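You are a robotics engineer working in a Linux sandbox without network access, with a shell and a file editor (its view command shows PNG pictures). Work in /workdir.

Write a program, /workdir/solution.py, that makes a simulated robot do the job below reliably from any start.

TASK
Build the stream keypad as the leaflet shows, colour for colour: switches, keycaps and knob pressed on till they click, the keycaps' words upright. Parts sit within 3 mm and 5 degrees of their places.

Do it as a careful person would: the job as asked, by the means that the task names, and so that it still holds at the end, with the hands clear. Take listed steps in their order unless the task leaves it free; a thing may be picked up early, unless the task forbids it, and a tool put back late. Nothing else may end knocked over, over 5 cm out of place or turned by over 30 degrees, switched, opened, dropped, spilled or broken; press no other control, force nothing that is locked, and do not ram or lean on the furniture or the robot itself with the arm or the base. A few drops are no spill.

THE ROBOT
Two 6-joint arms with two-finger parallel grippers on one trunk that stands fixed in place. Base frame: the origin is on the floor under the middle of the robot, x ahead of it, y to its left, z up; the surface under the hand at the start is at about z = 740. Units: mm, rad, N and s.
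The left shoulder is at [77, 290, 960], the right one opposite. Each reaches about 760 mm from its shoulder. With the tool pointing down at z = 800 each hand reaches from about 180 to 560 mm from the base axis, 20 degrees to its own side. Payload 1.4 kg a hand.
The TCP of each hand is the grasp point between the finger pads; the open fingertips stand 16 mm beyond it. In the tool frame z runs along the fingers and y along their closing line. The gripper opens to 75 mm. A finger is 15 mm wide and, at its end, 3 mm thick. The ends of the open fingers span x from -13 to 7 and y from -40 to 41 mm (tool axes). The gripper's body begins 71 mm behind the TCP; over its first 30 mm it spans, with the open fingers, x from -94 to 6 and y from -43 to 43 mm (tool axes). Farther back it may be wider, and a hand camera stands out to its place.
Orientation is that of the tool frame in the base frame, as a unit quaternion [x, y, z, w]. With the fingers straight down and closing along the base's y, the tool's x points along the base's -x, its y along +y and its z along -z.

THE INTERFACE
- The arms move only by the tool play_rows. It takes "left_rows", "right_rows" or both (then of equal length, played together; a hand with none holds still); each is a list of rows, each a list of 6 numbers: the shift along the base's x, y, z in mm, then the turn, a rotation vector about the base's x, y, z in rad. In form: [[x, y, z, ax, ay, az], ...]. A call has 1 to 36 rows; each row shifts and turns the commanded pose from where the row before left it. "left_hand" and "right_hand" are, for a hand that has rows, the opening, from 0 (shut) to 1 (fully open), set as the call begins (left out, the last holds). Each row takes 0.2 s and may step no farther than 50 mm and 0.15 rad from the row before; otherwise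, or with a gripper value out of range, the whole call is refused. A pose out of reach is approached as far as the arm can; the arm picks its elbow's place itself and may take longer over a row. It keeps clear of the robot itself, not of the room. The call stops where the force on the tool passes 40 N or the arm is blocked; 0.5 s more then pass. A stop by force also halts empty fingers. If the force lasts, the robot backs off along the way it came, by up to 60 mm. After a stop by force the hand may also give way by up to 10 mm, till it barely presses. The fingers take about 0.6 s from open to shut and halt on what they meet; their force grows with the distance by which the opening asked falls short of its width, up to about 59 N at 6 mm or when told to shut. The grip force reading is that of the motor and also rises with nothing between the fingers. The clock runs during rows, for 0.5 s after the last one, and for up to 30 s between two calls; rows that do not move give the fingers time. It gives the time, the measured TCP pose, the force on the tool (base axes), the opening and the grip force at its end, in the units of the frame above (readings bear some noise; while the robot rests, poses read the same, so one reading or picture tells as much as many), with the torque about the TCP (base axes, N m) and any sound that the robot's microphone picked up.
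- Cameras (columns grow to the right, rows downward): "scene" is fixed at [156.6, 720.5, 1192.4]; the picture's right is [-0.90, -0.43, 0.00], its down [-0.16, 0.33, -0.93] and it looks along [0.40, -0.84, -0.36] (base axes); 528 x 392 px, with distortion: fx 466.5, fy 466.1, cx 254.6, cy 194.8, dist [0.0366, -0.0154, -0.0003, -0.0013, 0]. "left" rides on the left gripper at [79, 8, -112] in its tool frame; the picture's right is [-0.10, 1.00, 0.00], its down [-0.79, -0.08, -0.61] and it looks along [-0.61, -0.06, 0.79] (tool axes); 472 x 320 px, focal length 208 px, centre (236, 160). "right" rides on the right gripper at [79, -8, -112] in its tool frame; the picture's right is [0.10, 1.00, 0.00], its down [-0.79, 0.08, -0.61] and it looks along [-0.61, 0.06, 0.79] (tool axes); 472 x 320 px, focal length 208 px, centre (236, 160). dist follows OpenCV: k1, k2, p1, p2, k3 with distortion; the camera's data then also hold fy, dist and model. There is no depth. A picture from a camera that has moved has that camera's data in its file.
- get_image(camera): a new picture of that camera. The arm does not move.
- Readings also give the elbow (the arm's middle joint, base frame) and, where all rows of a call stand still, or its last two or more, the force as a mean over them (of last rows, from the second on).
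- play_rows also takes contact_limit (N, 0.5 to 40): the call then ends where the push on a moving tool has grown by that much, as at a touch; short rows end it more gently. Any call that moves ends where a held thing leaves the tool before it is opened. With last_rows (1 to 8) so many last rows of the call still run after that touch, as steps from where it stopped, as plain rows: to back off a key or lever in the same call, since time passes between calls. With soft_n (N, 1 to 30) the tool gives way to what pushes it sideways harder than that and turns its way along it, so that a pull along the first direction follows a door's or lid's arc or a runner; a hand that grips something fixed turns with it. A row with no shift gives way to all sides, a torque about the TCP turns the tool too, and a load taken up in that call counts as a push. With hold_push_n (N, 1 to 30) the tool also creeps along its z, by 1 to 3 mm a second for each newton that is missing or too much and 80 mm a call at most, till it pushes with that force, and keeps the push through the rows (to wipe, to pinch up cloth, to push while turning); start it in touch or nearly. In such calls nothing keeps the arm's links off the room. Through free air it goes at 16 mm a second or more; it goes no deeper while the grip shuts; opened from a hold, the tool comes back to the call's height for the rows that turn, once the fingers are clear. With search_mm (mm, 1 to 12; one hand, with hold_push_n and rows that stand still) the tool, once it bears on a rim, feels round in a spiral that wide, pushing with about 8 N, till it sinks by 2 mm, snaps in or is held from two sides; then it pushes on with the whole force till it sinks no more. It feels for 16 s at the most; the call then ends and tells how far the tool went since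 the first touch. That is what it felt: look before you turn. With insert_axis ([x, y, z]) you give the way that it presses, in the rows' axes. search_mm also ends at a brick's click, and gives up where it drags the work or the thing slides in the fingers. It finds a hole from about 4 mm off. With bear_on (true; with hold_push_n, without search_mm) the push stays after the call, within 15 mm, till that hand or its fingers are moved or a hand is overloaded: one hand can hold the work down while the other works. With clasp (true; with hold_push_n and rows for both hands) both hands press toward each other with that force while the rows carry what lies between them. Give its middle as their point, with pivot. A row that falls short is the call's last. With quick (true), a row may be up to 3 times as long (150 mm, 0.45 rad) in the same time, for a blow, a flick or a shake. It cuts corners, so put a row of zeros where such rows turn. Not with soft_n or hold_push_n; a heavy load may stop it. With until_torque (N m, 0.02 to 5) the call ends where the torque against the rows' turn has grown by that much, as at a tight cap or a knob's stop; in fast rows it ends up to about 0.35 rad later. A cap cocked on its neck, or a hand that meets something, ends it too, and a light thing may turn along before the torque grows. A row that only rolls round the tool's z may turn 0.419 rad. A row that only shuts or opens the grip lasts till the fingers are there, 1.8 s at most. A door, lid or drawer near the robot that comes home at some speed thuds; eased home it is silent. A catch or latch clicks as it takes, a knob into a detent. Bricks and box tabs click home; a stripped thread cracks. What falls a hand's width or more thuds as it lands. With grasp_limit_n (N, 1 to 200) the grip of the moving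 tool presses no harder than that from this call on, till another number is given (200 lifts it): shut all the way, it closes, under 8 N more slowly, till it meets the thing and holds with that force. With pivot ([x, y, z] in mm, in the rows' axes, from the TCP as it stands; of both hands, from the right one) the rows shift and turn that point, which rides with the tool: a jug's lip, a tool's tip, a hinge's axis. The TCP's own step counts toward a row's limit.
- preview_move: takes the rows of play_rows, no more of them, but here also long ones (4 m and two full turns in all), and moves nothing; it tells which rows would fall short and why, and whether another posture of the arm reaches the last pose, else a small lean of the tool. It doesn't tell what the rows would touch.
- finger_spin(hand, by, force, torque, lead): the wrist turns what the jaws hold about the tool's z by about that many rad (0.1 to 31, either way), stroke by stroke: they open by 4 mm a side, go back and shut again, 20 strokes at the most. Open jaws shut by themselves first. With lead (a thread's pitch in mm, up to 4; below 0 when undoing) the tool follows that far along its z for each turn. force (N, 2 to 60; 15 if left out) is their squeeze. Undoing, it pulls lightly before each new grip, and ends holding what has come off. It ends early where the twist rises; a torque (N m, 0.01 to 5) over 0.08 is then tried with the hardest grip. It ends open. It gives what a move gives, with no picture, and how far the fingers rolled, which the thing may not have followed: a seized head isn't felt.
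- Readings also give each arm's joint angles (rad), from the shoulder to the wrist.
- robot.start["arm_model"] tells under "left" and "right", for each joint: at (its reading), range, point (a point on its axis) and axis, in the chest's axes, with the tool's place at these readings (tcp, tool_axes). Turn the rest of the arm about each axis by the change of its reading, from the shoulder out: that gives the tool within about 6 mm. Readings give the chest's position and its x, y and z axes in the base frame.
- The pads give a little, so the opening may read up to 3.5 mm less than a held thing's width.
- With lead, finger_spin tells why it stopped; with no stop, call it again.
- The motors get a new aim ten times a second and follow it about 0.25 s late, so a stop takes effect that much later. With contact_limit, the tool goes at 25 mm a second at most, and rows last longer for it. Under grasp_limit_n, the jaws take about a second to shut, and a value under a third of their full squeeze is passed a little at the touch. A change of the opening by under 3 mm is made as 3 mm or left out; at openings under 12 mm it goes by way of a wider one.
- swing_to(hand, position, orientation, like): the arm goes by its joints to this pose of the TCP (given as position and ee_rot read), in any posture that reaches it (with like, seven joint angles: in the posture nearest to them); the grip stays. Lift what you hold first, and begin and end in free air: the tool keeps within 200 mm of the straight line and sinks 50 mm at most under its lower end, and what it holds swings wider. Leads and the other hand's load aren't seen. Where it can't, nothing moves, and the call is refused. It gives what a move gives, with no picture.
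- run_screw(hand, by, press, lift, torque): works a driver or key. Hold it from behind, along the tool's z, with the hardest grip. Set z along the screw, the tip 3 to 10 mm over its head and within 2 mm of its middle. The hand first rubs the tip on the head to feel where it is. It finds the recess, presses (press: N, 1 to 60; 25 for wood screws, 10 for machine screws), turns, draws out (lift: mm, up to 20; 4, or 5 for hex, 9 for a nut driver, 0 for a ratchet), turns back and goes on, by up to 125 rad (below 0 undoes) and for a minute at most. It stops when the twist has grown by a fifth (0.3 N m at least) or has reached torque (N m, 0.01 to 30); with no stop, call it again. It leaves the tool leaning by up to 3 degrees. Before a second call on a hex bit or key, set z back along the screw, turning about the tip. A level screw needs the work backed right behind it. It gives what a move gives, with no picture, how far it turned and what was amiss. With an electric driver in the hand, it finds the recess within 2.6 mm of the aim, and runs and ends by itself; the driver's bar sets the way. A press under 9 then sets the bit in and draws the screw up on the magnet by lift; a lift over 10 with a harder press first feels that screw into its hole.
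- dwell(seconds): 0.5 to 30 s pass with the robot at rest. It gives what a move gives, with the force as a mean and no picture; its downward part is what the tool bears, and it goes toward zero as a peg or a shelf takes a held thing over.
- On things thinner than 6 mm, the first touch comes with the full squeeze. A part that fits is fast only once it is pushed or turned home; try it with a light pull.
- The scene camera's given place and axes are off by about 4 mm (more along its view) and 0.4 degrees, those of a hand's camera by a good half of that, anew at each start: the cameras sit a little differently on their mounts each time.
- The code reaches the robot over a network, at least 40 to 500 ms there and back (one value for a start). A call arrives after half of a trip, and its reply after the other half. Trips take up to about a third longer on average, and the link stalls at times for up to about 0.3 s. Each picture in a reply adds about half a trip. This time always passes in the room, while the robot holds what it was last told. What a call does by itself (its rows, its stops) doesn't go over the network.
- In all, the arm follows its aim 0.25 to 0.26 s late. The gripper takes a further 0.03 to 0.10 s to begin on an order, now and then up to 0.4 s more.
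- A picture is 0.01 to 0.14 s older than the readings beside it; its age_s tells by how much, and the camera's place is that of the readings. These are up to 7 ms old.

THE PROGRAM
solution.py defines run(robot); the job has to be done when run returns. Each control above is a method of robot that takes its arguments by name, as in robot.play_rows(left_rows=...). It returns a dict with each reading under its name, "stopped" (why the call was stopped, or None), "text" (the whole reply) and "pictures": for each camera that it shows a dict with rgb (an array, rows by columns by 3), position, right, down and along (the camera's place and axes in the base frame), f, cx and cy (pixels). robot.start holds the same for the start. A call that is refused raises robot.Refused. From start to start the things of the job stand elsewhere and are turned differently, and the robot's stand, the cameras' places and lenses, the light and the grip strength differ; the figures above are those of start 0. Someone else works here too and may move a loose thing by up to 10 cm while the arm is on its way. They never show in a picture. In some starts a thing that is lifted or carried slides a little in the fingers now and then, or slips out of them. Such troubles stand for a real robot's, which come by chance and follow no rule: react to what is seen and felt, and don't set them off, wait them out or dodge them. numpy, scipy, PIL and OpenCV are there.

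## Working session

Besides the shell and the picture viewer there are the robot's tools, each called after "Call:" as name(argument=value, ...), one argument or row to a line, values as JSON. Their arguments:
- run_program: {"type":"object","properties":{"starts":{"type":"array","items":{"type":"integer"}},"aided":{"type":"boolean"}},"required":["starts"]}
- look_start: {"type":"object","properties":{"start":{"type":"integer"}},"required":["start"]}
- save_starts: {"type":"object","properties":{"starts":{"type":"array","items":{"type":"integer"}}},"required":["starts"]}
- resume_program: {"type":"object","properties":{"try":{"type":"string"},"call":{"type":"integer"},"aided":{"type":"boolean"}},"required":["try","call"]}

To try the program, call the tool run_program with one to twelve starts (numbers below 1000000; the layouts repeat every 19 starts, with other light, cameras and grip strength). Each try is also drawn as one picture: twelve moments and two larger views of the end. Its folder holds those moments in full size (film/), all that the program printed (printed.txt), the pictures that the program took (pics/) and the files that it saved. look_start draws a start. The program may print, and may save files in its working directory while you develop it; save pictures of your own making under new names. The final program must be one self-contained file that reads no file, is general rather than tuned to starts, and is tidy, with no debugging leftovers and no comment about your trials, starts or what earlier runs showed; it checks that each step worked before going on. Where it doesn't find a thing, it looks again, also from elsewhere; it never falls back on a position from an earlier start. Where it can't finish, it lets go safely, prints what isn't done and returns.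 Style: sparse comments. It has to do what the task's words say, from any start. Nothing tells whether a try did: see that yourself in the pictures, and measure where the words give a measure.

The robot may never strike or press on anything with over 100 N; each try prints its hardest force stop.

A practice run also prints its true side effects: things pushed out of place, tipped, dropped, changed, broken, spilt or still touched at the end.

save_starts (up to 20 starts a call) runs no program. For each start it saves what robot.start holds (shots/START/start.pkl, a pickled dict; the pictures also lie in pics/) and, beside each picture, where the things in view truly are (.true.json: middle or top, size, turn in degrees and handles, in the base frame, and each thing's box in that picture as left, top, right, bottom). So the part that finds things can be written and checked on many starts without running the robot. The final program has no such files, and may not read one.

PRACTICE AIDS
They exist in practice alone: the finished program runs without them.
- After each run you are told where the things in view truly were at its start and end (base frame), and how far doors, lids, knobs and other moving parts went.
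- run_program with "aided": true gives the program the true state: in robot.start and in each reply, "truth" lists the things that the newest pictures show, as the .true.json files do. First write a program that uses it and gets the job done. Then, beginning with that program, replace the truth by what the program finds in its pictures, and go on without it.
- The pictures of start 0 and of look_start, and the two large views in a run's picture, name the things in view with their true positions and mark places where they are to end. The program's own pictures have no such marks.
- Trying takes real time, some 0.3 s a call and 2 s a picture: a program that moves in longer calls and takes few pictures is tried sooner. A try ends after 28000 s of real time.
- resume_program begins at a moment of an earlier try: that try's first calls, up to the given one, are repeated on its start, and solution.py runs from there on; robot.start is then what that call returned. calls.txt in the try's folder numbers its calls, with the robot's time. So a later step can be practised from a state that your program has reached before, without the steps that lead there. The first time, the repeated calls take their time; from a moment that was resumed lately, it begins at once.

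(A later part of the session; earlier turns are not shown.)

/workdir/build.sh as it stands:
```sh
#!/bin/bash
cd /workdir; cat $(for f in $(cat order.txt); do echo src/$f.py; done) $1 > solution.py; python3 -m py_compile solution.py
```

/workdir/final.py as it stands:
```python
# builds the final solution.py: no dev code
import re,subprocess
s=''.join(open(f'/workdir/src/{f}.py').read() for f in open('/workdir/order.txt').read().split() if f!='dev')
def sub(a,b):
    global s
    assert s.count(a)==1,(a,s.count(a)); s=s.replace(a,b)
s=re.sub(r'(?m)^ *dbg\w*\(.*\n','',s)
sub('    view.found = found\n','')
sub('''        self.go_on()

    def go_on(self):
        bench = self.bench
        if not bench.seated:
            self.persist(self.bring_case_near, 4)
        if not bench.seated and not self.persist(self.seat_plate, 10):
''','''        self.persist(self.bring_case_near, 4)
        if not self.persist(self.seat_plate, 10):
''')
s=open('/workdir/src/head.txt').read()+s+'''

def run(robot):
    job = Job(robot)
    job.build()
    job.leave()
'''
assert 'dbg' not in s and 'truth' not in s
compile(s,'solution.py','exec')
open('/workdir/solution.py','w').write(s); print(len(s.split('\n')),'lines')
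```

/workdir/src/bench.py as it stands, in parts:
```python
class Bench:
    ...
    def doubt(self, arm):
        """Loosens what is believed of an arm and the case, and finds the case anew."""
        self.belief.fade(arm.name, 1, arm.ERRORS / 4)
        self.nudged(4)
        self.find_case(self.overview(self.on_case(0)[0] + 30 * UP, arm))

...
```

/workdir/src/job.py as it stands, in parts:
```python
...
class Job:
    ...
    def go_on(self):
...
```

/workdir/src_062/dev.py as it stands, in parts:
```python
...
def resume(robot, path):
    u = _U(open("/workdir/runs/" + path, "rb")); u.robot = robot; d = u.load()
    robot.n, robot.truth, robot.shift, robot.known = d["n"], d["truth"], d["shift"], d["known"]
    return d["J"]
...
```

```bash
cd /workdir; grep CKPT runs/068_start97/out.txt | tr '\n' ';'; cat > m4.py <<'E'
_fit_on = Job.fit_on
_count = [0]
def forced(self, arm, part):
    _count[0] += 1
    b = self.bench.belief
    if _count[0] == 1:
        b.mean[b.slot["case"]] += [14, 8, 0.02]
    if _count[0] == 3:
        dbg("before", b["case"] * [1, 1, 57.3]); self.bench.doubt(arm); dbg("after", b["case"] * [1, 1, 57.3], tr(self.bench, "keypad case"))
        return False
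    if _count[0] == 6: raise SystemExit
    dbg("case", b["case"] * [1, 1, 57.3], tr(self.bench, "keypad case"))
    return _fit_on(self, arm, part)
Job.fit_on = forced
def main(robot):
    J = resume(robot, "068_start97/ck_purpleswitch.pkl"); dbg("RESUME", robot.n); J.go_on()
E
./build.sh m4.py
```

```text
22 CKPT start 22 cpu 15;127 CKPT near 127 cpu 42;174 CKPT plate 174 cpu 49;216 CKPT redswitch 216 cpu 55;272 CKPT yellowswitch 272 cpu 62;304 CKPT blueswitch 304 cpu 68;341 CKPT greenswitch 341 cpu 75;377 CKPT purpleswitch 377 cpu 80;419 CKPT orangeswitch 419 cpu 90;455 CKPT whitekeycap 455 cpu 95;514 CKPT greenkeycap 514 cpu 106;570 CKPT orangekeycap 570 cpu 117;601 CKPT redkeycap 601 cpu 121;637 CKPT bluekeycap 637 cpu 126;694 CKPT yellowkeycap 694 cpu 138;734 CKPT tealknob 734 cpu 146;
```

Call:
resume_program(
  try="068_start97",
  call=377,
  aided=true,
)

```text
start 97: the program ran to its end; ended at 1448 s after 225 calls; force stops 0; side effects: keypad key2 is still touched; picture: runs/069_start97/film.png
truly, at the start (base frame, mm): keypad case middle [627.0, 80.0, 766.0], turned -90.0 degrees; switch plate middle [717.0, 80.0, 759.0], turned -90.0 degrees; keypad switch middle [596.0, -167.0, 757.0], turned 50.0 degrees; stream keycap middle [428.0, 200.0, 745.0], turned -163.0 degrees; keypad switch middle [358.0, 62.0, 748.0], turned -147.0 degrees; stream keycap middle [418.0, -156.0, 745.0], turned -62.0 degrees; keypad switch middle [548.0, 308.0, 757.0], turned -30.0 degrees; stream keycap middle [550.0, 269.0, 754.0], turned 46.0 degrees; keypad switch middle [610.0, -124.0, 757.0], turned -152.0 degrees; stream keycap middle [608.0, -71.0, 754.0], turned -9.0 degrees; keypad switch middle [516.0, 78.0, 757.0], turned 0.0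 degrees; stream keycap middle [489.0, 268.0, 754.0], turned -26.0 degrees; keypad switch middle [434.0, 39.0, 748.0], turned -45.0 degrees; stream keycap middle [453.0, 108.0, 751.0], turned -119.0 degrees; volume knob middle [492.0, -145.0, 757.0], turned 112.0 degrees; keypad work board middle [622.0, 80.0, 748.0], turned -90.0 degrees
truly, at the end (base frame, mm): keypad case middle [522.0, 9.0, 766.0], turned -92.0 degrees; switch plate middle [522.0, 26.0, 771.0], turned -92.0 degrees; keypad switch middle [524.0, 86.0, 777.0], turned -2.0 degrees; stream keycap middle [524.0, 86.0, 787.0], turned -92.0 degrees; keypad switch middle [523.0, 62.0, 777.0], turned -92.0 degrees; stream keycap middle [523.0, 62.0, 787.0], turned -93.0 degrees; keypad switch middle [523.0, 38.0, 777.0], turned -1.0 degrees; stream keycap middle [377.0, 83.0, 766.0], turned -125.0 degrees; keypad switch middle [522.0, 14.0, 777.0], turned 178.0 degrees; stream keycap middle [342.0, 2.0, 745.0], turned -130.0 degrees; keypad switch middle [521.0, -10.0, 777.0], turned -92.0 degrees; stream keycap middle [489.0, 268.0, 754.0], turned -26.0 degrees; keypad switch middle [521.0, -34.0, 777.0], turned -92.0 degrees; stream keycap middle [448.0, 109.0, 749.0], turned -122.0 degrees; volume knob middle [401.0, -98.0, 748.0], turned 127.0 degrees; keypad work board middle [622.0, 80.0, 748.0], turned -90.0 degrees
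Trying again: the case is no longer where it was
```

```bash
cd /workdir; cp solution_068.py solution.py; d=$(ls -d runs/069*); grep -vE "track|sighted|hover|seen|at part" $d/out.txt | cut -c1-190
```

```text
377 RESUME 377
377 CKPT plate 377 cpu 1
382   noted red [353.  21.   0.] 0.52
386 plan orange switch cost 0.7 detour 2.7 right direct opening 25.3 hold [ 3.9 -0.  22.3] tool z [ 0.2  0.2 -1. ] yaw 45
397   gripped 13.3 [-0.9 -0.5  2.8]
398   hold [ 5.  -0.1 22.4] planned [ 3.9 -0.  22.3] turn [ 0.2  0.4 -0.2] {'board': (41, 40), 'case': (70, 64)}
398   lost orange [434.3  36.1 740. ]
399 case [534.9  14.9 -90.5] [([522.0, 9.0, 766.0], -92.0, 0)]
404 put [378.6 -41.1 762.9] tool z [ 0.2  0.2 -1. ] part z [0. 0. 1.]
406   lost red [341.  15. 740.]
406   lost teal [ 395. -123.  740.]
408   put at [ 0.2 -0.2 -0.5] [-1.  -0.4  2.8]
415 plan orange switch cost 0.7 detour 2.7 right direct opening 25.3 hold [ 3.9 -0.  22.3] tool z [ 0.2  0.2 -1. ] yaw 39
423   gripped 13.0 [-0.2  0.2  3.6]
424   hold [ 3.2  0.1 23.7] planned [ 3.9 -0.  22.3] turn [ 0.2 -0.1  0. ] {'board': (48, 48), 'case': (25, 25)}
424   lost orange [380.2 -39.4 740. ]
425 case [522.1   7.1 -91.8] [([522.0, 9.0, 766.0], -92.0, 0)]
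434   landed [ 0.3 -0.7  2.3] [-0.9  0.   0.9]
436   touch [ 0.1 -0.8] [ 0.1 -0.4  0.9] [-0.8 -0.2  8.8] 13.0 {'board': (218, 206), 'case': (135, 96)} TRUE du 1 dv 1 h 1 yaw 1 tilt 1 []
437   press 7 [2.5 1.5 6.9] 13.0 [] True
438   press 13 [-1.6 -0.9  9.8] 13.0 [] True
439   press 19 [-1.  -0.3 15.5] 13.0 ['snap'] True
440   pressed [-2.1 -1.   1.8] TRUE du 1 dv 1 h 0 yaw 0 tilt 0
443 MOUNTED orange switch ['snap'] TRUE du 1 dv 1 h 0 yaw 0 tilt 0
443 CKPT orangeswitch 443 cpu 20
448 plan white keycap cost 0.5 detour 2.5 left direct opening 27.5 hold [ 2.7 -0.  18.4] tool z [ 0.1 -0.3 -1. ] yaw -72
460   gripped 16.5 [-0.5 -0.4  3.3]
461   hold [ 1.5  0.2 18.5] planned [ 2.7 -0.  18.4] turn [ 0.  -0.   0.1] {'board': (101, 94), 'case': (0, 0)}
461   lost white [428.3 199.5 740. ]
462 before [521.1   7.3 -91.7]
464 after [521.5   6.6 -91.6] [([522.0, 9.0, 766.0], -92.0, 0)]
464 put [396.2 161.4 758.2] tool z [ 0.3 -0.1 -1. ] part z [-0. -0.  1.]
466   noted teal [ 410. -129.    0.] 0.59
468   put at [-0.8 -0.2  0.4] [-0.3 -0.4  6.2]
475 plan white keycap cost 0.5 detour 2.5 left direct opening 27.5 hold [ 2.7  0.  18.4] tool z [ 0.3 -0.1 -1. ] yaw -23
483   gripped 16.8 [-0.6 -0.5  2.5]
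484   hold [ 2.9  0.  18.2] planned [ 2.7  0.  18.4] turn [-0.1  0.3 -0.2] {'board': (63, 56), 'case': (0, 0)}
484   lost white [399.2 159.5 740. ]
485 case [521.4   6.7 -91.7] [([522.0, 9.0, 766.0], -92.0, 0)]
494   landed [-0.2  0.5 14.7] [ 0.  -0.5  2.2]
496   touch [0. 0.] [-0.3  0.3 13. ] [ 0.3 -0.3  8.1] 16.8 {'board': (299, 285), 'case': (124, 113)} TRUE du 0 dv -1 h 13 yaw 0 tilt 0 []
497   press 7 [-4.8  2.5  8.3] 16.8 [] True
498   press 13 [-2.9  1.3 13. ] 16.8 ['snap'] True
499   pressed [ 0.9  0.5 12.7] TRUE du 0 dv -1 h 12 yaw 1 tilt 1
502 MOUNTED white keycap ['snap'] TRUE du 0 dv -1 h 12 yaw 0 tilt 0
502 CKPT whitekeycap 502 cpu 31
507   lost teal [ 398. -123.  740.]
507 plan green keycap cost 3.3 detour 2.6 right via rest opening 27.5 hold [ 2.7  0.  18.4] tool z [-0.1  0.3 -1. ] yaw -242
515   gripped 16.2 [0.8 0.6 4.1]
516   hold [ 1.9  0.  19.6] planned [ 2.7  0.  18.4] turn [-0.3 -0.1 -0.3] {'board': (46, 41), 'case': (60, 48)}
516   lost green [ 419.2 -156.5  740. ]
517 put [357.5  56.9 759.4] tool z [ 0.2  0.2 -1. ] part z [ 0. -0.  1.]
522   put at [-2.6 -0.1  1.1] [-0.2  0.   5.8]
530 plan green keycap cost 0.6 detour 2.6 left direct opening 27.5 hold [ 2.7  0.  18.4] tool z [ 0.2 -0.2 -1. ] yaw -38
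538   gripped 16.5 [-0.3 -0.5  4. ]
539   hold [ 4.4  0.  18.6] planned [ 2.7  0.  18.4] turn [-0.2  0.3 -0.4] {'board': (59, 55), 'case': (21, 8)}
539   lost green [358.5  60.  740. ]
540 case [521.    7.2 -91.6] [([522.0, 9.0, 766.0], -92.0, 0)]
549   landed [ 0.3  0.7 14.4] [-0.5  0.2  1. ]
551   touch [-0.2  0.1] [-0.3  0.6 12.6] [ 0.5 -0.6  8. ] 16.5 {'board': (279, 263), 'case': (130, 109)} TRUE du 0 dv -1 h 13 yaw -1 tilt 0 []
552   press 7 [-4.7  3.6  7.8] 16.5 [] True
553   press 13 [ 1.3 -0.4 15.2] 16.5 ['snap'] True
554   pressed [ 1.3  0.5 12.3] TRUE du 0 dv -1 h 12 yaw -1 tilt 1
557 MOUNTED green keycap ['snap'] TRUE du 0 dv -1 h 12 yaw -1 tilt 0
557 CKPT greenkeycap 557 cpu 43
561 plan orange keycap cost 3.8 detour 2.8 left via rest opening 27.5 hold [ 1.3  0.  18.1] tool z [ 0.1  0.1 -1. ] yaw 46
576   gripped 16.8 [-1.2  0.1  2.1]
577   hold [ 0.  -0.3 18. ] planned [ 1.3  0.  18.1] turn [ 0.1 -0.1  0.2] {'board': (120, 120), 'case': (0, 0)}
577   lost orange [550.1 268.2 749. ]
578 put [381.8  82.2 757.8] tool z [-0.1 -0.1 -1. ] part z [0. 0. 1.]
583   put at [ 0.5 -0.6  1. ] [ 1.3 -0.6  1.6]
590   noted teal [ 407. -123.    0.] 0.52
590 plan orange keycap cost 1.5 detour 3.0 left direct opening 27.5 hold [ 2.7  0.  18.4] tool z [ 0.2 -0.2 -1. ] yaw -35
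600   gripped 16.8 [-0.8 -0.1  3.4]
601   hold [ 1.8 -0.  18.4] planned [ 2.7  0.  18.4] turn [ 0.1 -0.1  0.2] {'board': (63, 58), 'case': (12, 9)}
601   lost orange [381.5  78.8 740. ]
602 Traceback (most recent call last):
  File "solution.py", line 2248, in run
    main(SPY)
    ~~~~^^^^^
  File "solution.py", line 2268, in main
    J = resume(robot, "068_start97/ck_purpleswitch.pkl"); dbg("RESUME", robot.n); J.go_on()
                                                                                  ~~~~~~~^^
  File "solution.py", line 1769, in go_on
    self.persist(lambda: self.mount(colour, solid), 9)
    ~~~~~~~~~~~~^^^^^^^^^^^^^^^^^^^^^^^^^^^^^^^^^^^^^^
  File "solution.py", line 1784, in persist
    if step():
       ~~~~^^
  File "solution.py", line 1769, in <lambda>
    self.persist(lambda: self.mount(colour, solid), 9)
                         ~~~~~~~~~~^^^^^^^^^^^^^^^
  File "solution.py", line 2000, in mount
    if direct and legible and self.fit_on(arm, part):
                              ~~~~~~~~~~~^^^^^^^^^^^
  File "solution.py", line 2263, in forced
    if _count[0] == 6: raise SystemExit
                       ^^^^^^^^^^^^^^^^
SystemExit
```

```bash
cd /workdir; python final.py; cmp solution.py solution_068.py && echo same; ls runs | sed 's/.*start//' | sort -n | uniq | tail -5
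```

```text
2114 lines
same
102
103
104
105
106
```

Call:
run_program(
  starts=[107,108,109,110,111,112,113,114,115,116,117,118],
)

```text
start 107: the program ran to its end; ended at 1926 s after 864 calls; force stops 0; side effects: none; picture: runs/070_start107/film.png
truly, at the start (base frame, mm): keypad case middle [627.0, 30.0, 766.0], turned -90.0 degrees; switch plate middle [717.0, 30.0, 759.0], turned -90.0 degrees; keypad switch middle [556.0, -171.0, 757.0], turned -177.0 degrees; stream keycap middle [342.0, 111.0, 745.0], turned -135.0 degrees; keypad switch middle [485.0, 225.0, 757.0], turned -136.0 degrees; stream keycap middle [449.0, -84.0, 745.0], turned -130.0 degrees; keypad switch middle [544.0, 227.0, 757.0], turned -66.0 degrees; stream keycap middle [478.0, 264.0, 754.0], turned -134.0 degrees; keypad switch middle [618.0, -227.0, 757.0], turned 83.0 degrees; stream keycap middle [448.0, -192.0, 745.0], turned -98.0 degrees; keypad switch middle [402.0, 88.0, 748.0], turned 83.0 degrees; stream keycap middle [393.0, 184.0, 745.0], turned 131.0 degrees; keypad switch middle [450.0, 136.0, 748.0], turned 135.0 degrees; stream keycap middle [372.0, 25.0, 745.0], turned 68.0 degrees; volume knob middle [541.0, -221.0, 757.0], turned -58.0 degrees
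truly, at the end (base frame, mm): keypad case middle [524.0, -36.0, 766.0], turned -94.0 degrees; switch plate middle [525.0, -19.0, 771.0], turned -94.0 degrees; keypad switch middle [529.0, 41.0, 777.0], turned -94.0 degrees; stream keycap middle [529.0, 41.0, 787.0], turned -95.0 degrees; keypad switch middle [528.0, 17.0, 777.0], turned 176.0 degrees; stream keycap middle [528.0, 17.0, 787.0], turned -94.0 degrees; stream keycap middle [526.0, -7.0, 787.0], turned -95.0 degrees; stream keycap middle [524.0, -31.0, 787.0], turned -95.0 degrees; stream keycap middle [523.0, -55.0, 787.0], turned -94.0 degrees; keypad switch middle [521.0, -79.0, 777.0], turned 85.0 degrees; stream keycap middle [521.0, -79.0, 787.0], turned -95.0 degrees; volume knob middle [518.0, -124.0, 780.0], turned -138.0 degrees; teal t-shirt middle [652.0, 470.0, 751.0], its own corners (two of the hem, then the upper outer ends) [[495.0, 424.0, 749.0], [495.0, 516.0, 750.0], [597.0, 570.0, 750.0], [597.0, 369.0, 750.0]], the middle of its top edge [469.0, 470.0, 742.0], 28% lying open
Trying again: the fingers missed the green switch
Trying again: the fingers missed the green switch
Trying again: the purple switch is no longer where it was
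The keypad is built.

start 108: the program ran to its end; ended at 1726 s after 721 calls; force stops 0; side effects: none; picture: runs/070_start108/film.png
truly, at the start (base frame, mm): keypad case middle [534.0, 135.0, 766.0], turned -90.0 degrees; switch plate middle [624.0, 135.0, 759.0], turned -90.0 degrees; keypad switch middle [310.0, 64.0, 748.0], turned -88.0 degrees; stream keycap middle [338.0, 200.0, 745.0], turned 165.0 degrees; keypad switch middle [293.0, 266.0, 748.0], turned -93.0 degrees; stream keycap middle [459.0, -54.0, 754.0], turned -10.0 degrees; keypad switch middle [360.0, 276.0, 748.0], turned 179.0 degrees; stream keycap middle [383.0, 339.0, 754.0], turned 162.0 degrees; keypad switch middle [420.0, -67.0, 757.0], turned -18.0 degrees; stream keycap middle [522.0, -110.0, 754.0], turned -75.0 degrees; keypad switch middle [430.0, 326.0, 757.0], turned 40.0 degrees; stream keycap middle [289.0, 170.0, 745.0], turned 165.0 degrees; keypad switch middle [341.0, 98.0, 748.0], turned -163.0 degrees; stream keycap middle [347.0, 134.0, 745.0], turned -15.0 degrees; volume knob middle [301.0, -50.0, 748.0], turned 67.0 degrees; keypad work board middle [529.0, 135.0, 748.0], turned -90.0 degrees
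truly, at the end (base frame, mm): keypad case middle [432.0, 97.0, 766.0], turned -92.0 degrees; switch plate middle [433.0, 114.0, 771.0], turned -92.0 degrees; keypad switch middle [435.0, 173.0, 777.0], turned -2.0 degrees; stream keycap middle [435.0, 173.0, 787.0], turned -92.0 degrees; keypad switch middle [434.0, 149.0, 777.0], turned 179.0 degrees; stream keycap middle [434.0, 149.0, 787.0], turned -92.0 degrees; keypad switch middle [433.0, 126.0, 777.0], turned 180.0 degrees; stream keycap middle [433.0, 126.0, 787.0], turned -91.0 degrees; keypad switch middle [433.0, 102.0, 777.0], turned -3.0 degrees; stream keycap middle [433.0, 102.0, 787.0], turned -92.0 degrees; keypad switch middle [432.0, 78.0, 777.0], turned -2.0 degrees; stream keycap middle [432.0, 78.0, 787.0], turned -91.0 degrees; keypad switch middle [431.0, 54.0, 777.0], turned -92.0 degrees; stream keycap middle [431.0, 54.0, 787.0], turned -91.0 degrees; volume knob middle [429.0, 9.0, 780.0], turned 83.0 degrees; teal t-shirt middle [552.0, 570.0, 751.0], its own corners (two of the hem, then the upper outer ends) [[395.0, 524.0, 749.0], [395.0, 616.0, 750.0], [497.0, 670.0, 750.0], [497.0, 469.0, 750.0]], the middle of its top edge [369.0, 570.0, 742.0], 28% lying open
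Trying again: the red switch is no longer where it was
The keypad is built.

start 109: the program ran to its end; ended at 1683 s after 693 calls; force stops 1, the hardest at 40 N; side effects: none; picture: runs/070_start109/film.png
truly, at the start (base frame, mm): keypad case middle [627.0, 30.0, 766.0], turned -90.0 degrees; switch plate middle [717.0, 30.0, 759.0], turned -90.0 degrees; keypad switch middle [410.0, -195.0, 748.0], turned -171.0 degrees; stream keycap middle [377.0, 147.0, 745.0], turned -172.0 degrees; keypad switch middle [539.0, 230.0, 757.0], turned 120.0 degrees; stream keycap middle [619.0, -130.0, 754.0], turned -166.0 degrees; keypad switch middle [572.0, 224.0, 757.0], turned -118.0 degrees; stream keycap middle [367.0, 87.0, 745.0], turned -159.0 degrees; keypad switch middle [474.0, -210.0, 757.0], turned -134.0 degrees; stream keycap middle [545.0, -234.0, 754.0], turned 146.0 degrees; keypad switch middle [395.0, -12.0, 748.0], turned 154.0 degrees; stream keycap middle [409.0, 89.0, 745.0], turned 99.0 degrees; keypad switch middle [336.0, 162.0, 748.0], turned -34.0 degrees; stream keycap middle [357.0, 11.0, 745.0], turned 30.0 degrees; volume knob middle [482.0, -160.0, 757.0], turned -59.0 degrees; keypad work board middle [622.0, 30.0, 748.0], turned -90.0 degrees
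truly, at the end (base frame, mm): keypad case middle [523.0, -38.0, 766.0], turned -91.0 degrees; switch plate middle [523.0, -21.0, 771.0], turned -91.0 degrees; keypad switch middle [524.0, 39.0, 777.0], turned -91.0 degrees; stream keycap middle [524.0, 39.0, 787.0], turned -95.0 degrees; keypad switch middle [524.0, 15.0, 777.0], turned 178.0 degrees; stream keycap middle [524.0, 15.0, 787.0], turned -92.0 degrees; stream keycap middle [523.0, -9.0, 787.0], turned -93.0 degrees; stream keycap middle [523.0, -33.0, 787.0], turned -91.0 degrees; keypad switch middle [522.0, -57.0, 777.0], turned 89.0 degrees; stream keycap middle [522.0, -57.0, 787.0], turned -91.0 degrees; keypad switch middle [522.0, -81.0, 777.0], turned -92.0 degrees; stream keycap middle [522.0, -81.0, 787.0], turned -91.0 degrees; volume knob middle [521.0, -126.0, 780.0], turned -65.0 degrees
Trying again: the fingers missed the green switch
The keypad is built.

start 110: the program ran to its end; ended at 1537 s after 688 calls; force stops 0; side effects: none; picture: runs/070_start110/film.png
truly, at the start (base frame, mm): keypad case middle [577.0, 130.0, 766.0], turned -90.0 degrees; switch plate middle [667.0, 130.0, 759.0], turned -90.0 degrees; keypad switch middle [373.0, 24.0, 748.0], turned 98.0 degrees; stream keycap middle [360.0, 207.0, 745.0], turned -50.0 degrees; keypad switch middle [346.0, 165.0, 748.0], turned 49.0 degrees; stream keycap middle [499.0, -133.0, 754.0], turned 124.0 degrees; keypad switch middle [489.0, 102.0, 757.0], turned -83.0 degrees; stream keycap middle [345.0, 308.0, 745.0], turned -149.0 degrees; keypad switch middle [398.0, -88.0, 748.0], turned 83.0 degrees; stream keycap middle [442.0, -106.0, 754.0], turned -84.0 degrees; keypad switch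 middle [437.0, 364.0, 757.0], turned -110.0 degrees; stream keycap middle [361.0, 101.0, 745.0], turned -108.0 degrees; keypad switch middle [297.0, 140.0, 748.0], turned -132.0 degrees; stream keycap middle [424.0, 325.0, 754.0], turned -17.0 degrees; volume knob middle [556.0, -103.0, 757.0], turned -150.0 degrees; keypad work board middle [572.0, 130.0, 748.0], turned -90.0 degrees
truly, at the end (base frame, mm): keypad case middle [473.0, 40.0, 766.0], turned -91.0 degrees; switch plate middle [473.0, 57.0, 771.0], turned -92.0 degrees; keypad switch middle [475.0, 117.0, 777.0], turned 178.0 degrees; stream keycap middle [475.0, 117.0, 787.0], turned -91.0 degrees; keypad switch middle [474.0, 93.0, 777.0], turned 87.0 degrees; stream keycap middle [474.0, 93.0, 787.0], turned -91.0 degrees; keypad switch middle [473.0, 69.0, 777.0], turned -91.0 degrees; stream keycap middle [473.0, 69.0, 787.0], turned -91.0 degrees; keypad switch middle [473.0, 45.0, 777.0], turned 88.0 degrees; stream keycap middle [473.0, 45.0, 787.0], turned -92.0 degrees; keypad switch middle [472.0, 21.0, 777.0], turned -92.0 degrees; stream keycap middle [472.0, 21.0, 787.0], turned -91.0 degrees; keypad switch middle [472.0, -3.0, 777.0], turned -2.0 degrees; stream keycap middle [472.0, -3.0, 787.0], turned -93.0 degrees; volume knob middle [470.0, -48.0, 780.0], turned -120.0 degrees; teal t-shirt middle [602.0, 570.0, 751.0], its own corners (two of the hem, then the upper outer ends) [[445.0, 524.0, 749.0], [445.0, 616.0, 750.0], [547.0, 670.0, 750.0], [547.0, 469.0, 750.0]], the middle of its top edge [419.0, 570.0, 742.0], 28% lying open
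The keypad is built.

start 111: the program ran to its end; ended at 1727 s after 854 calls; force stops 0; side effects: none; picture: runs/070_start111/film.png
truly, at the start (base frame, mm): keypad case middle [527.0, 30.0, 766.0], turned -90.0 degrees; switch plate middle [617.0, 30.0, 759.0], turned -90.0 degrees; keypad switch middle [463.0, -164.0, 757.0], turned 163.0 degrees; stream keycap middle [271.0, 80.0, 745.0], turned -104.0 degrees; keypad switch middle [341.0, 195.0, 748.0], turned 87.0 degrees; stream keycap middle [325.0, -40.0, 745.0], turned 113.0 degrees; keypad switch middle [392.0, 219.0, 757.0], turned -65.0 degrees; stream keycap middle [385.0, 167.0, 754.0], turned -108.0 degrees; keypad switch middle [516.0, -227.0, 757.0], turned 60.0 degrees; stream keycap middle [307.0, -184.0, 745.0], turned -93.0 degrees; keypad switch middle [311.0, 90.0, 748.0], turned 6.0 degrees; stream keycap middle [435.0, 120.0, 754.0], turned 67.0 degrees; keypad switch middle [303.0, 234.0, 748.0], turned 136.0 degrees; stream keycap middle [321.0, 142.0, 745.0], turned -111.0 degrees; volume knob middle [393.0, -189.0, 757.0], turned 51.0 degrees; keypad work board middle [522.0, 30.0, 748.0], turned -90.0 degrees
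truly, at the end (base frame, mm): keypad case middle [433.0, -6.0, 766.0], turned -90.0 degrees; switch plate middle [433.0, 11.0, 771.0], turned -90.0 degrees; keypad switch middle [433.0, 71.0, 777.0], turned 90.0 degrees; stream keycap middle [433.0, 71.0, 787.0], turned -90.0 degrees; stream keycap middle [433.0, 47.0, 787.0], turned -90.0 degrees; stream keycap middle [433.0, 23.0, 787.0], turned -90.0 degrees; stream keycap middle [433.0, -1.0, 787.0], turned -91.0 degrees; keypad switch middle [433.0, -25.0, 777.0], turned -91.0 degrees; stream keycap middle [433.0, -25.0, 787.0], turned -90.0 degrees; keypad switch middle [433.0, -49.0, 777.0], turned 89.0 degrees; stream keycap middle [433.0, -49.0, 787.0], turned -90.0 degrees; volume knob middle [433.0, -94.0, 780.0], turned 74.0 degrees; teal t-shirt middle [552.0, 470.0, 751.0], its own corners (two of the hem, then the upper outer ends) [[395.0, 424.0, 749.0], [395.0, 516.0, 750.0], [497.0, 570.0, 750.0], [497.0, 369.0, 750.0]], the middle of its top edge [369.0, 470.0, 742.0], 28% lying open
The keypad is built.

start 112: the program ran to its end; ended at 1481 s after 706 calls; force stops 0; side effects: none; picture: runs/070_start112/film.png
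truly, at the start (base frame, mm): keypad case middle [577.0, -70.0, 766.0], turned -90.0 degrees; switch plate middle [667.0, -70.0, 759.0], turned -90.0 degrees; keypad switch middle [472.0, -309.0, 757.0], turned -130.0 degrees; stream keycap middle [399.0, -10.0, 745.0], turned 12.0 degrees; keypad switch middle [306.0, -26.0, 748.0], turned -52.0 degrees; stream keycap middle [568.0, -217.0, 754.0], turned -4.0 degrees; keypad switch middle [330.0, -65.0, 748.0], turned 153.0 degrees; stream keycap middle [375.0, -79.0, 745.0], turned 4.0 degrees; keypad switch middle [414.0, -260.0, 757.0], turned -51.0 degrees; stream keycap middle [516.0, -265.0, 754.0], turned 141.0 degrees; keypad switch middle [429.0, 155.0, 757.0], turned -154.0 degrees; stream keycap middle [451.0, 119.0, 754.0], turned -137.0 degrees; keypad switch middle [298.0, 27.0, 748.0], turned 149.0 degrees; stream keycap middle [308.0, -116.0, 745.0], turned 148.0 degrees; volume knob middle [380.0, -182.0, 748.0], turned 97.0 degrees; keypad work board middle [572.0, -70.0, 748.0], turned -90.0 degrees
truly, at the end (base frame, mm): keypad case middle [474.0, -32.0, 766.0], turned -87.0 degrees; switch plate middle [474.0, -15.0, 771.0], turned -87.0 degrees; keypad switch middle [470.0, 45.0, 777.0], turned -88.0 degrees; stream keycap middle [470.0, 45.0, 787.0], turned -86.0 degrees; keypad switch middle [471.0, 21.0, 777.0], turned 3.0 degrees; stream keycap middle [471.0, 21.0, 787.0], turned -88.0 degrees; keypad switch middle [473.0, -3.0, 777.0], turned 93.0 degrees; stream keycap middle [473.0, -3.0, 787.0], turned -87.0 degrees; keypad switch middle [474.0, -27.0, 777.0], turned 4.0 degrees; stream keycap middle [474.0, -27.0, 787.0], turned -87.0 degrees; keypad switch middle [476.0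, -51.0, 777.0], turned -177.0 degrees; stream keycap middle [476.0, -51.0, 787.0], turned -88.0 degrees; keypad switch middle [477.0, -75.0, 777.0], turned 94.0 degrees; stream keycap middle [477.0, -75.0, 787.0], turned -87.0 degrees; volume knob middle [480.0, -120.0, 780.0], turned 87.0 degrees; teal t-shirt middle [602.0, 370.0, 751.0], its own corners (two of the hem, then the upper outer ends) [[445.0, 324.0, 749.0], [445.0, 416.0, 750.0], [547.0, 470.0, 750.0], [547.0, 269.0, 750.0]], the middle of its top edge [419.0, 370.0, 742.0], 28% lying open
The keypad is built.

start 113: the program ran to its end; ended at 1372 s after 621 calls; force stops 0; side effects: none; picture: runs/070_start113/film.png
truly, at the start (base frame, mm): keypad case middle [527.0, 80.0, 766.0], turned -90.0 degrees; switch plate middle [617.0, 80.0, 759.0], turned -90.0 degrees; keypad switch middle [277.0, -37.0, 748.0], turned 54.0 degrees; stream keycap middle [324.0, 67.0, 745.0], turned -33.0 degrees; keypad switch middle [231.0, 79.0, 748.0], turned -165.0 degrees; stream keycap middle [540.0, -149.0, 754.0], turned -139.0 degrees; keypad switch middle [453.0, 272.0, 757.0], turned 80.0 degrees; stream keycap middle [256.0, 170.0, 745.0], turned -59.0 degrees; keypad switch middle [392.0, -111.0, 757.0], turned -13.0 degrees; stream keycap middle [331.0, 20.0, 745.0], turned -87.0 degrees; keypad switch middle [333.0, 121.0, 748.0], turned 6.0 degrees; stream keycap middle [275.0, 103.0, 745.0], turned 24.0 degrees; keypad switch middle [286.0, 43.0, 748.0], turned 170.0 degrees; stream keycap middle [381.0, 266.0, 754.0], turned -112.0 degrees; volume knob middle [320.0, -35.0, 748.0], turned -88.0 degrees; keypad work board middle [522.0, 80.0, 748.0], turned -90.0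 degrees
truly, at the end (base frame, mm): keypad case middle [428.0, 44.0, 766.0], turned -92.0 degrees; switch plate middle [429.0, 61.0, 771.0], turned -92.0 degrees; keypad switch middle [430.0, 121.0, 777.0], turned 179.0 degrees; stream keycap middle [430.0, 121.0, 787.0], turned -91.0 degrees; keypad switch middle [430.0, 97.0, 777.0], turned 179.0 degrees; stream keycap middle [430.0, 97.0, 787.0], turned -91.0 degrees; keypad switch middle [429.0, 73.0, 777.0], turned 89.0 degrees; stream keycap middle [429.0, 73.0, 787.0], turned -91.0 degrees; keypad switch middle [428.0, 49.0, 777.0], turned 89.0 degrees; stream keycap middle [428.0, 49.0, 787.0], turned -89.0 degrees; keypad switch middle [428.0, 25.0, 777.0], turned 88.0 degrees; stream keycap middle [428.0, 25.0, 787.0], turned -91.0 degrees; keypad switch middle [427.0, 1.0, 777.0], turned 89.0 degrees; stream keycap middle [427.0, 1.0, 787.0], turned -91.0 degrees; volume knob middle [426.0, -44.0, 780.0], turned -94.0 degrees; teal t-shirt middle [552.0, 520.0, 751.0], its own corners (two of the hem, then the upper outer ends) [[395.0, 474.0, 749.0], [395.0, 566.0, 750.0], [497.0, 620.0, 750.0], [497.0, 419.0, 750.0]], the middle of its top edge [369.0, 520.0, 742.0], 28% lying open
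The keypad is built.

start 114: the program ran to its end; ended at 1892 s after 848 calls; force stops 0; side effects: none; picture: runs/070_start114/film.png
truly, at the start (base frame, mm): keypad case middle [627.0, -20.0, 766.0], turned -90.0 degrees; switch plate middle [717.0, -20.0, 759.0], turned -90.0 degrees; keypad switch middle [530.0, -266.0, 757.0], turned -91.0 degrees; stream keycap middle [416.0, 138.0, 745.0], turned 162.0 degrees; keypad switch middle [377.0, 92.0, 748.0], turned 156.0 degrees; stream keycap middle [450.0, -149.0, 745.0], turned -4.0 degrees; keypad switch middle [447.0, 61.0, 747.0], turned 177.0 degrees; stream keycap middle [383.0, -72.0, 745.0], turned 47.0 degrees; keypad switch middle [475.0, -227.0, 757.0], turned 63.0 degrees; stream keycap middle [419.0, -207.0, 745.0], turned -124.0 degrees; keypad switch middle [494.0, -17.0, 757.0], turned -85.0 degrees; stream keycap middle [457.0, 214.0, 752.0], turned 47.0 degrees; keypad switch middle [418.0, 1.0, 748.0], turned -61.0 degrees; stream keycap middle [536.0, 167.0, 754.0], turned -118.0 degrees; volume knob middle [367.0, -153.0, 748.0], turned -178.0 degrees; keypad work board middle [622.0, -20.0, 748.0], turned -90.0 degrees
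truly, at the end (base frame, mm): keypad case middle [523.0, 49.0, 766.0], turned -89.0 degrees; switch plate middle [522.0, 66.0, 771.0], turned -89.0 degrees; stream keycap middle [522.0, 126.0, 787.0], turned -90.0 degrees; stream keycap middle [522.0, 102.0, 787.0], turned -90.0 degrees; stream keycap middle [522.0, 78.0, 787.0], turned -90.0 degrees; stream keycap middle [523.0, 54.0, 787.0], turned -90.0 degrees; stream keycap middle [523.0, 30.0, 787.0], turned -89.0 degrees; keypad switch middle [523.0, 6.0, 777.0], turned -88.0 degrees; stream keycap middle [523.0, 6.0, 787.0], turned -88.0 degrees; volume knob middle [524.0, -39.0, 780.0], turned 116.0 degrees; teal t-shirt middle [652.0, 420.0, 751.0], its own corners (two of the hem, then the upper outer ends) [[495.0, 374.0, 749.0], [495.0, 466.0, 750.0], [597.0, 520.0, 750.0], [597.0, 319.0, 750.0]], the middle of its top edge [469.0, 420.0, 742.0], 28% lying open
Trying again: the purple switch is no longer where it was
Trying again: the purple switch is no longer where it was
The keypad is built.

start 115: the program ran to its end; ended at 1847 s after 848 calls; force stops 0; side effects: none; picture: runs/070_start115/film.png
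truly, at the start (base frame, mm): keypad case middle [627.0, 130.0, 766.0], turned -90.0 degrees; switch plate middle [717.0, 130.0, 759.0], turned -90.0 degrees; keypad switch middle [407.0, -125.0, 748.0], turned 157.0 degrees; stream keycap middle [448.0, 156.0, 745.0], turned 67.0 degrees; keypad switch middle [511.0, 223.0, 757.0], turned 87.0 degrees; stream keycap middle [490.0, -68.0, 754.0], turned 164.0 degrees; keypad switch middle [317.0, 199.0, 748.0], turned -114.0 degrees; stream keycap middle [394.0, 115.0, 745.0], turned -150.0 degrees; keypad switch middle [453.0, -101.0, 748.0], turned -5.0 degrees; stream keycap middle [648.0, -102.0, 754.0], turned 26.0 degrees; keypad switch middle [376.0, 246.0, 748.0], turned -74.0 degrees; stream keycap middle [452.0, 328.0, 745.0], turned 86.0 degrees; keypad switch middle [488.0, 328.0, 757.0], turned -126.0 degrees; stream keycap middle [426.0, 279.0, 745.0], turned 97.0 degrees; volume knob middle [396.0, 29.0, 748.0], turned -132.0 degrees; keypad work board middle [622.0, 130.0, 748.0], turned -90.0 degrees
truly, at the end (base frame, mm): keypad case middle [521.0, 44.0, 766.0], turned -92.0 degrees; switch plate middle [522.0, 61.0, 771.0], turned -92.0 degrees; keypad switch middle [523.0, 121.0, 777.0], turned 179.0 degrees; stream keycap middle [523.0, 121.0, 787.0], turned -91.0 degrees; stream keycap middle [523.0, 97.0, 787.0], turned -91.0 degrees; stream keycap middle [522.0, 73.0, 787.0], turned -92.0 degrees; stream keycap middle [521.0, 49.0, 787.0], turned -91.0 degrees; stream keycap middle [521.0, 25.0, 787.0], turned -91.0 degrees; keypad switch middle [520.0, 1.0, 777.0], turned -91.0 degrees; stream keycap middle [520.0, 1.0, 787.0], turned -91.0 degrees; volume knob middle [519.0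, -44.0, 780.0], turned -147.0 degrees
Trying again: the green switch is no longer where it was
Trying again: something slipped out of the left hand
Trying again: the purple switch is no longer where it was
Trying again: the purple switch is no longer where it was
Trying again: the purple switch is no longer where it was
The keypad is built.

start 116: the program ran to its end; ended at 1651 s after 752 calls; force stops 0; side effects: none; picture: runs/070_start116/film.png
truly, at the start (base frame, mm): keypad case middle [627.0, 80.0, 766.0], turned -90.0 degrees; switch plate middle [717.0, 80.0, 759.0], turned -90.0 degrees; keypad switch middle [596.0, -167.0, 757.0], turned 50.0 degrees; stream keycap middle [428.0, 200.0, 745.0], turned -163.0 degrees; keypad switch middle [358.0, 62.0, 748.0], turned -147.0 degrees; stream keycap middle [418.0, -156.0, 745.0], turned -62.0 degrees; keypad switch middle [548.0, 308.0, 757.0], turned -30.0 degrees; stream keycap middle [550.0, 269.0, 754.0], turned 46.0 degrees; keypad switch middle [610.0, -124.0, 757.0], turned -152.0 degrees; stream keycap middle [608.0, -71.0, 754.0], turned -9.0 degrees; keypad switch middle [516.0, 78.0, 757.0], turned 0.0 degrees; stream keycap middle [489.0, 268.0, 754.0], turned -26.0 degrees; keypad switch middle [434.0, 39.0, 748.0], turned -45.0 degrees; stream keycap middle [453.0, 108.0, 751.0], turned -119.0 degrees; volume knob middle [492.0, -145.0, 757.0], turned 112.0 degrees; keypad work board middle [622.0, 80.0, 748.0], turned -90.0 degrees
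truly, at the end (base frame, mm): keypad case middle [523.0, 8.0, 766.0], turned -92.0 degrees; switch plate middle [524.0, 25.0, 771.0], turned -92.0 degrees; keypad switch middle [525.0, 85.0, 777.0], turned 88.0 degrees; stream keycap middle [525.0, 85.0, 787.0], turned -92.0 degrees; keypad switch middle [525.0, 61.0, 777.0], turned -92.0 degrees; stream keycap middle [525.0, 61.0, 787.0], turned -92.0 degrees; stream keycap middle [524.0, 37.0, 787.0], turned -92.0 degrees; keypad switch middle [523.0, 13.0, 777.0], turned 179.0 degrees; stream keycap middle [523.0, 13.0, 787.0], turned -92.0 degrees; keypad switch middle [522.0, -11.0, 777.0], turned -92.0 degrees; stream keycap middle [522.0, -11.0, 787.0], turned -92.0 degrees; keypad switch middle [522.0, -35.0, 777.0], turned -92.0 degrees; stream keycap middle [522.0, -35.0, 787.0], turned -92.0 degrees; volume knob middle [520.0, -80.0, 780.0], turned 95.0 degrees
The keypad is built.

start 117: the program ran to its end; ended at 1635 s after 692 calls; force stops 0; side effects: none; picture: runs/070_start117/film.png
truly, at the start (base frame, mm): keypad case middle [577.0, 30.0, 766.0], turned -90.0 degrees; switch plate middle [667.0, 30.0, 759.0], turned -90.0 degrees; keypad switch middle [449.0, -189.0, 757.0], turned -40.0 degrees; stream keycap middle [338.0, 19.0, 745.0], turned -34.0 degrees; keypad switch middle [526.0, 215.0, 757.0], turned -27.0 degrees; stream keycap middle [335.0, -84.0, 745.0], turned 81.0 degrees; keypad switch middle [325.0, 204.0, 748.0], turned -95.0 degrees; stream keycap middle [376.0, 193.0, 745.0], turned 90.0 degrees; keypad switch middle [530.0, -225.0, 757.0], turned -14.0 degrees; stream keycap middle [375.0, -59.0, 745.0], turned -87.0 degrees; keypad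 switch middle [353.0, 143.0, 748.0], turned -120.0 degrees; stream keycap middle [377.0, 30.0, 745.0], turned -85.0 degrees; keypad switch middle [474.0, 216.0, 757.0], turned 165.0 degrees; stream keycap middle [366.0, 78.0, 745.0], turned -177.0 degrees; volume knob middle [313.0, -38.0, 748.0], turned 165.0 degrees; keypad work board middle [572.0, 30.0, 748.0], turned -90.0 degrees
truly, at the end (base frame, mm): keypad case middle [478.0, -7.0, 766.0], turned -91.0 degrees; switch plate middle [479.0, 10.0, 771.0], turned -92.0 degrees; keypad switch middle [480.0, 70.0, 777.0], turned -2.0 degrees; stream keycap middle [480.0, 70.0, 787.0], turned -91.0 degrees; keypad switch middle [480.0, 46.0, 777.0], turned -3.0 degrees; stream keycap middle [480.0, 46.0, 787.0], turned -91.0 degrees; keypad switch middle [479.0, 22.0, 777.0], turned -91.0 degrees; stream keycap middle [479.0, 22.0, 787.0], turned -91.0 degrees; keypad switch middle [479.0, -2.0, 777.0], turned -92.0 degrees; stream keycap middle [479.0, -2.0, 787.0], turned -92.0 degrees; keypad switch middle [478.0, -26.0, 777.0], turned 179.0 degrees; stream keycap middle [478.0, -26.0, 787.0], turned -91.0 degrees; keypad switch middle [477.0, -50.0, 777.0], turned 178.0 degrees; stream keycap middle [477.0, -50.0, 787.0], turned -92.0 degrees; volume knob middle [476.0, -95.0, 780.0], turned 160.0 degrees; teal t-shirt middle [602.0, 470.0, 751.0], its own corners (two of the hem, then the upper outer ends) [[445.0, 424.0, 749.0], [445.0, 516.0, 750.0], [547.0, 570.0, 750.0], [547.0, 369.0, 750.0]], the middle of its top edge [419.0, 470.0, 742.0], 28% lying open
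The keypad is built.

start 118: the program ran to its end; ended at 1455 s after 676 calls; force stops 0; side effects: none; picture: runs/070_start118/film.png
truly, at the start (base frame, mm): keypad case middle [527.0, 30.0, 766.0], turned -90.0 degrees; switch plate middle [617.0, 30.0, 759.0], turned -90.0 degrees; keypad switch middle [439.0, -204.0, 757.0], turned -138.0 degrees; stream keycap middle [267.0, 13.0, 745.0], turned -77.0 degrees; keypad switch middle [349.0, 193.0, 748.0], turned 176.0 degrees; stream keycap middle [367.0, -178.0, 754.0], turned -142.0 degrees; keypad switch middle [292.0, 58.0, 748.0], turned 21.0 degrees; stream keycap middle [383.0, 257.0, 754.0], turned 34.0 degrees; keypad switch middle [271.0, -122.0, 748.0], turned -12.0 degrees; stream keycap middle [377.0, -222.0, 754.0], turned -45.0 degrees; keypad switch middle [484.0, 234.0, 757.0], turned -130.0 degrees; stream keycap middle [306.0, 131.0, 745.0], turned 69.0 degrees; keypad switch middle [309.0, -56.0, 748.0], turned -164.0 degrees; stream keycap middle [262.0, 151.0, 745.0], turned 0.0 degrees; volume knob middle [482.0, -189.0, 757.0], turned -52.0 degrees; teal t-shirt middle [552.0, 470.0, 751.0], its own corners (two of the hem, then the upper outer ends) [[395.0, 424.0, 749.0], [395.0, 516.0, 750.0], [497.0, 570.0, 750.0], [497.0, 369.0, 750.0]], the middle of its top edge [369.0, 470.0, 742.0], 28% lying open
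truly, at the end (base frame, mm): keypad case middle [430.0, -4.0, 766.0], turned -89.0 degrees; switch plate middle [430.0, 13.0, 771.0], turned -89.0 degrees; keypad switch middle [429.0, 73.0, 777.0], turned -89.0 degrees; stream keycap middle [429.0, 73.0, 787.0], turned -90.0 degrees; stream keycap middle [430.0, 49.0, 787.0], turned -90.0 degrees; stream keycap middle [430.0, 25.0, 787.0], turned -90.0 degrees; stream keycap middle [430.0, 1.0, 787.0], turned -88.0 degrees; stream keycap middle [430.0, -23.0, 787.0], turned -90.0 degrees; keypad switch middle [431.0, -47.0, 777.0], turned 90.0 degrees; stream keycap middle [431.0, -47.0, 787.0], turned -89.0 degrees; volume knob middle [431.0, -92.0, 780.0], turned -39.0 degrees; teal t-shirt middle [552.0, 470.0, 751.0], its own corners (two of the hem, then the upper outer ends) [[395.0, 424.0, 749.0], [395.0, 516.0, 750.0], [497.0, 570.0, 750.0], [497.0, 369.0, 750.0]], the middle of its top edge [369.0, 470.0, 742.0], 28% lying open
The keypad is built.
```

```bash
cd /workdir; ls runs/070_start109/film; python - <<'E'
import cv2,glob
for f in sorted(glob.glob('runs/070_start109/film/*.png')): print(f, cv2.imread(f).shape)
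E
```

```text
00_0s.png
01_59s.png
02_119s.png
03_182s.png
04_267s.png
05_413s.png
06_577s.png
07_887s.png
08_1042s.png
09_1221s.png
10_1508s.png
11_1683s.png
runs/070_start109/film/00_0s.png (400, 640, 3)
runs/070_start109/film/01_59s.png (400, 640, 3)
runs/070_start109/film/02_119s.png (400, 640, 3)
runs/070_start109/film/03_182s.png (400, 640, 3)
runs/070_start109/film/04_267s.png (400, 640, 3)
runs/070_start109/film/05_413s.png (400, 640, 3)
runs/070_start109/film/06_577s.png (400, 640, 3)
runs/070_start109/film/07_887s.png (400, 640, 3)
runs/070_start109/film/08_1042s.png (400, 640, 3)
runs/070_start109/film/09_1221s.png (400, 640, 3)
runs/070_start109/film/10_1508s.png (400, 640, 3)
runs/070_start109/film/11_1683s.png (400, 640, 3)
```

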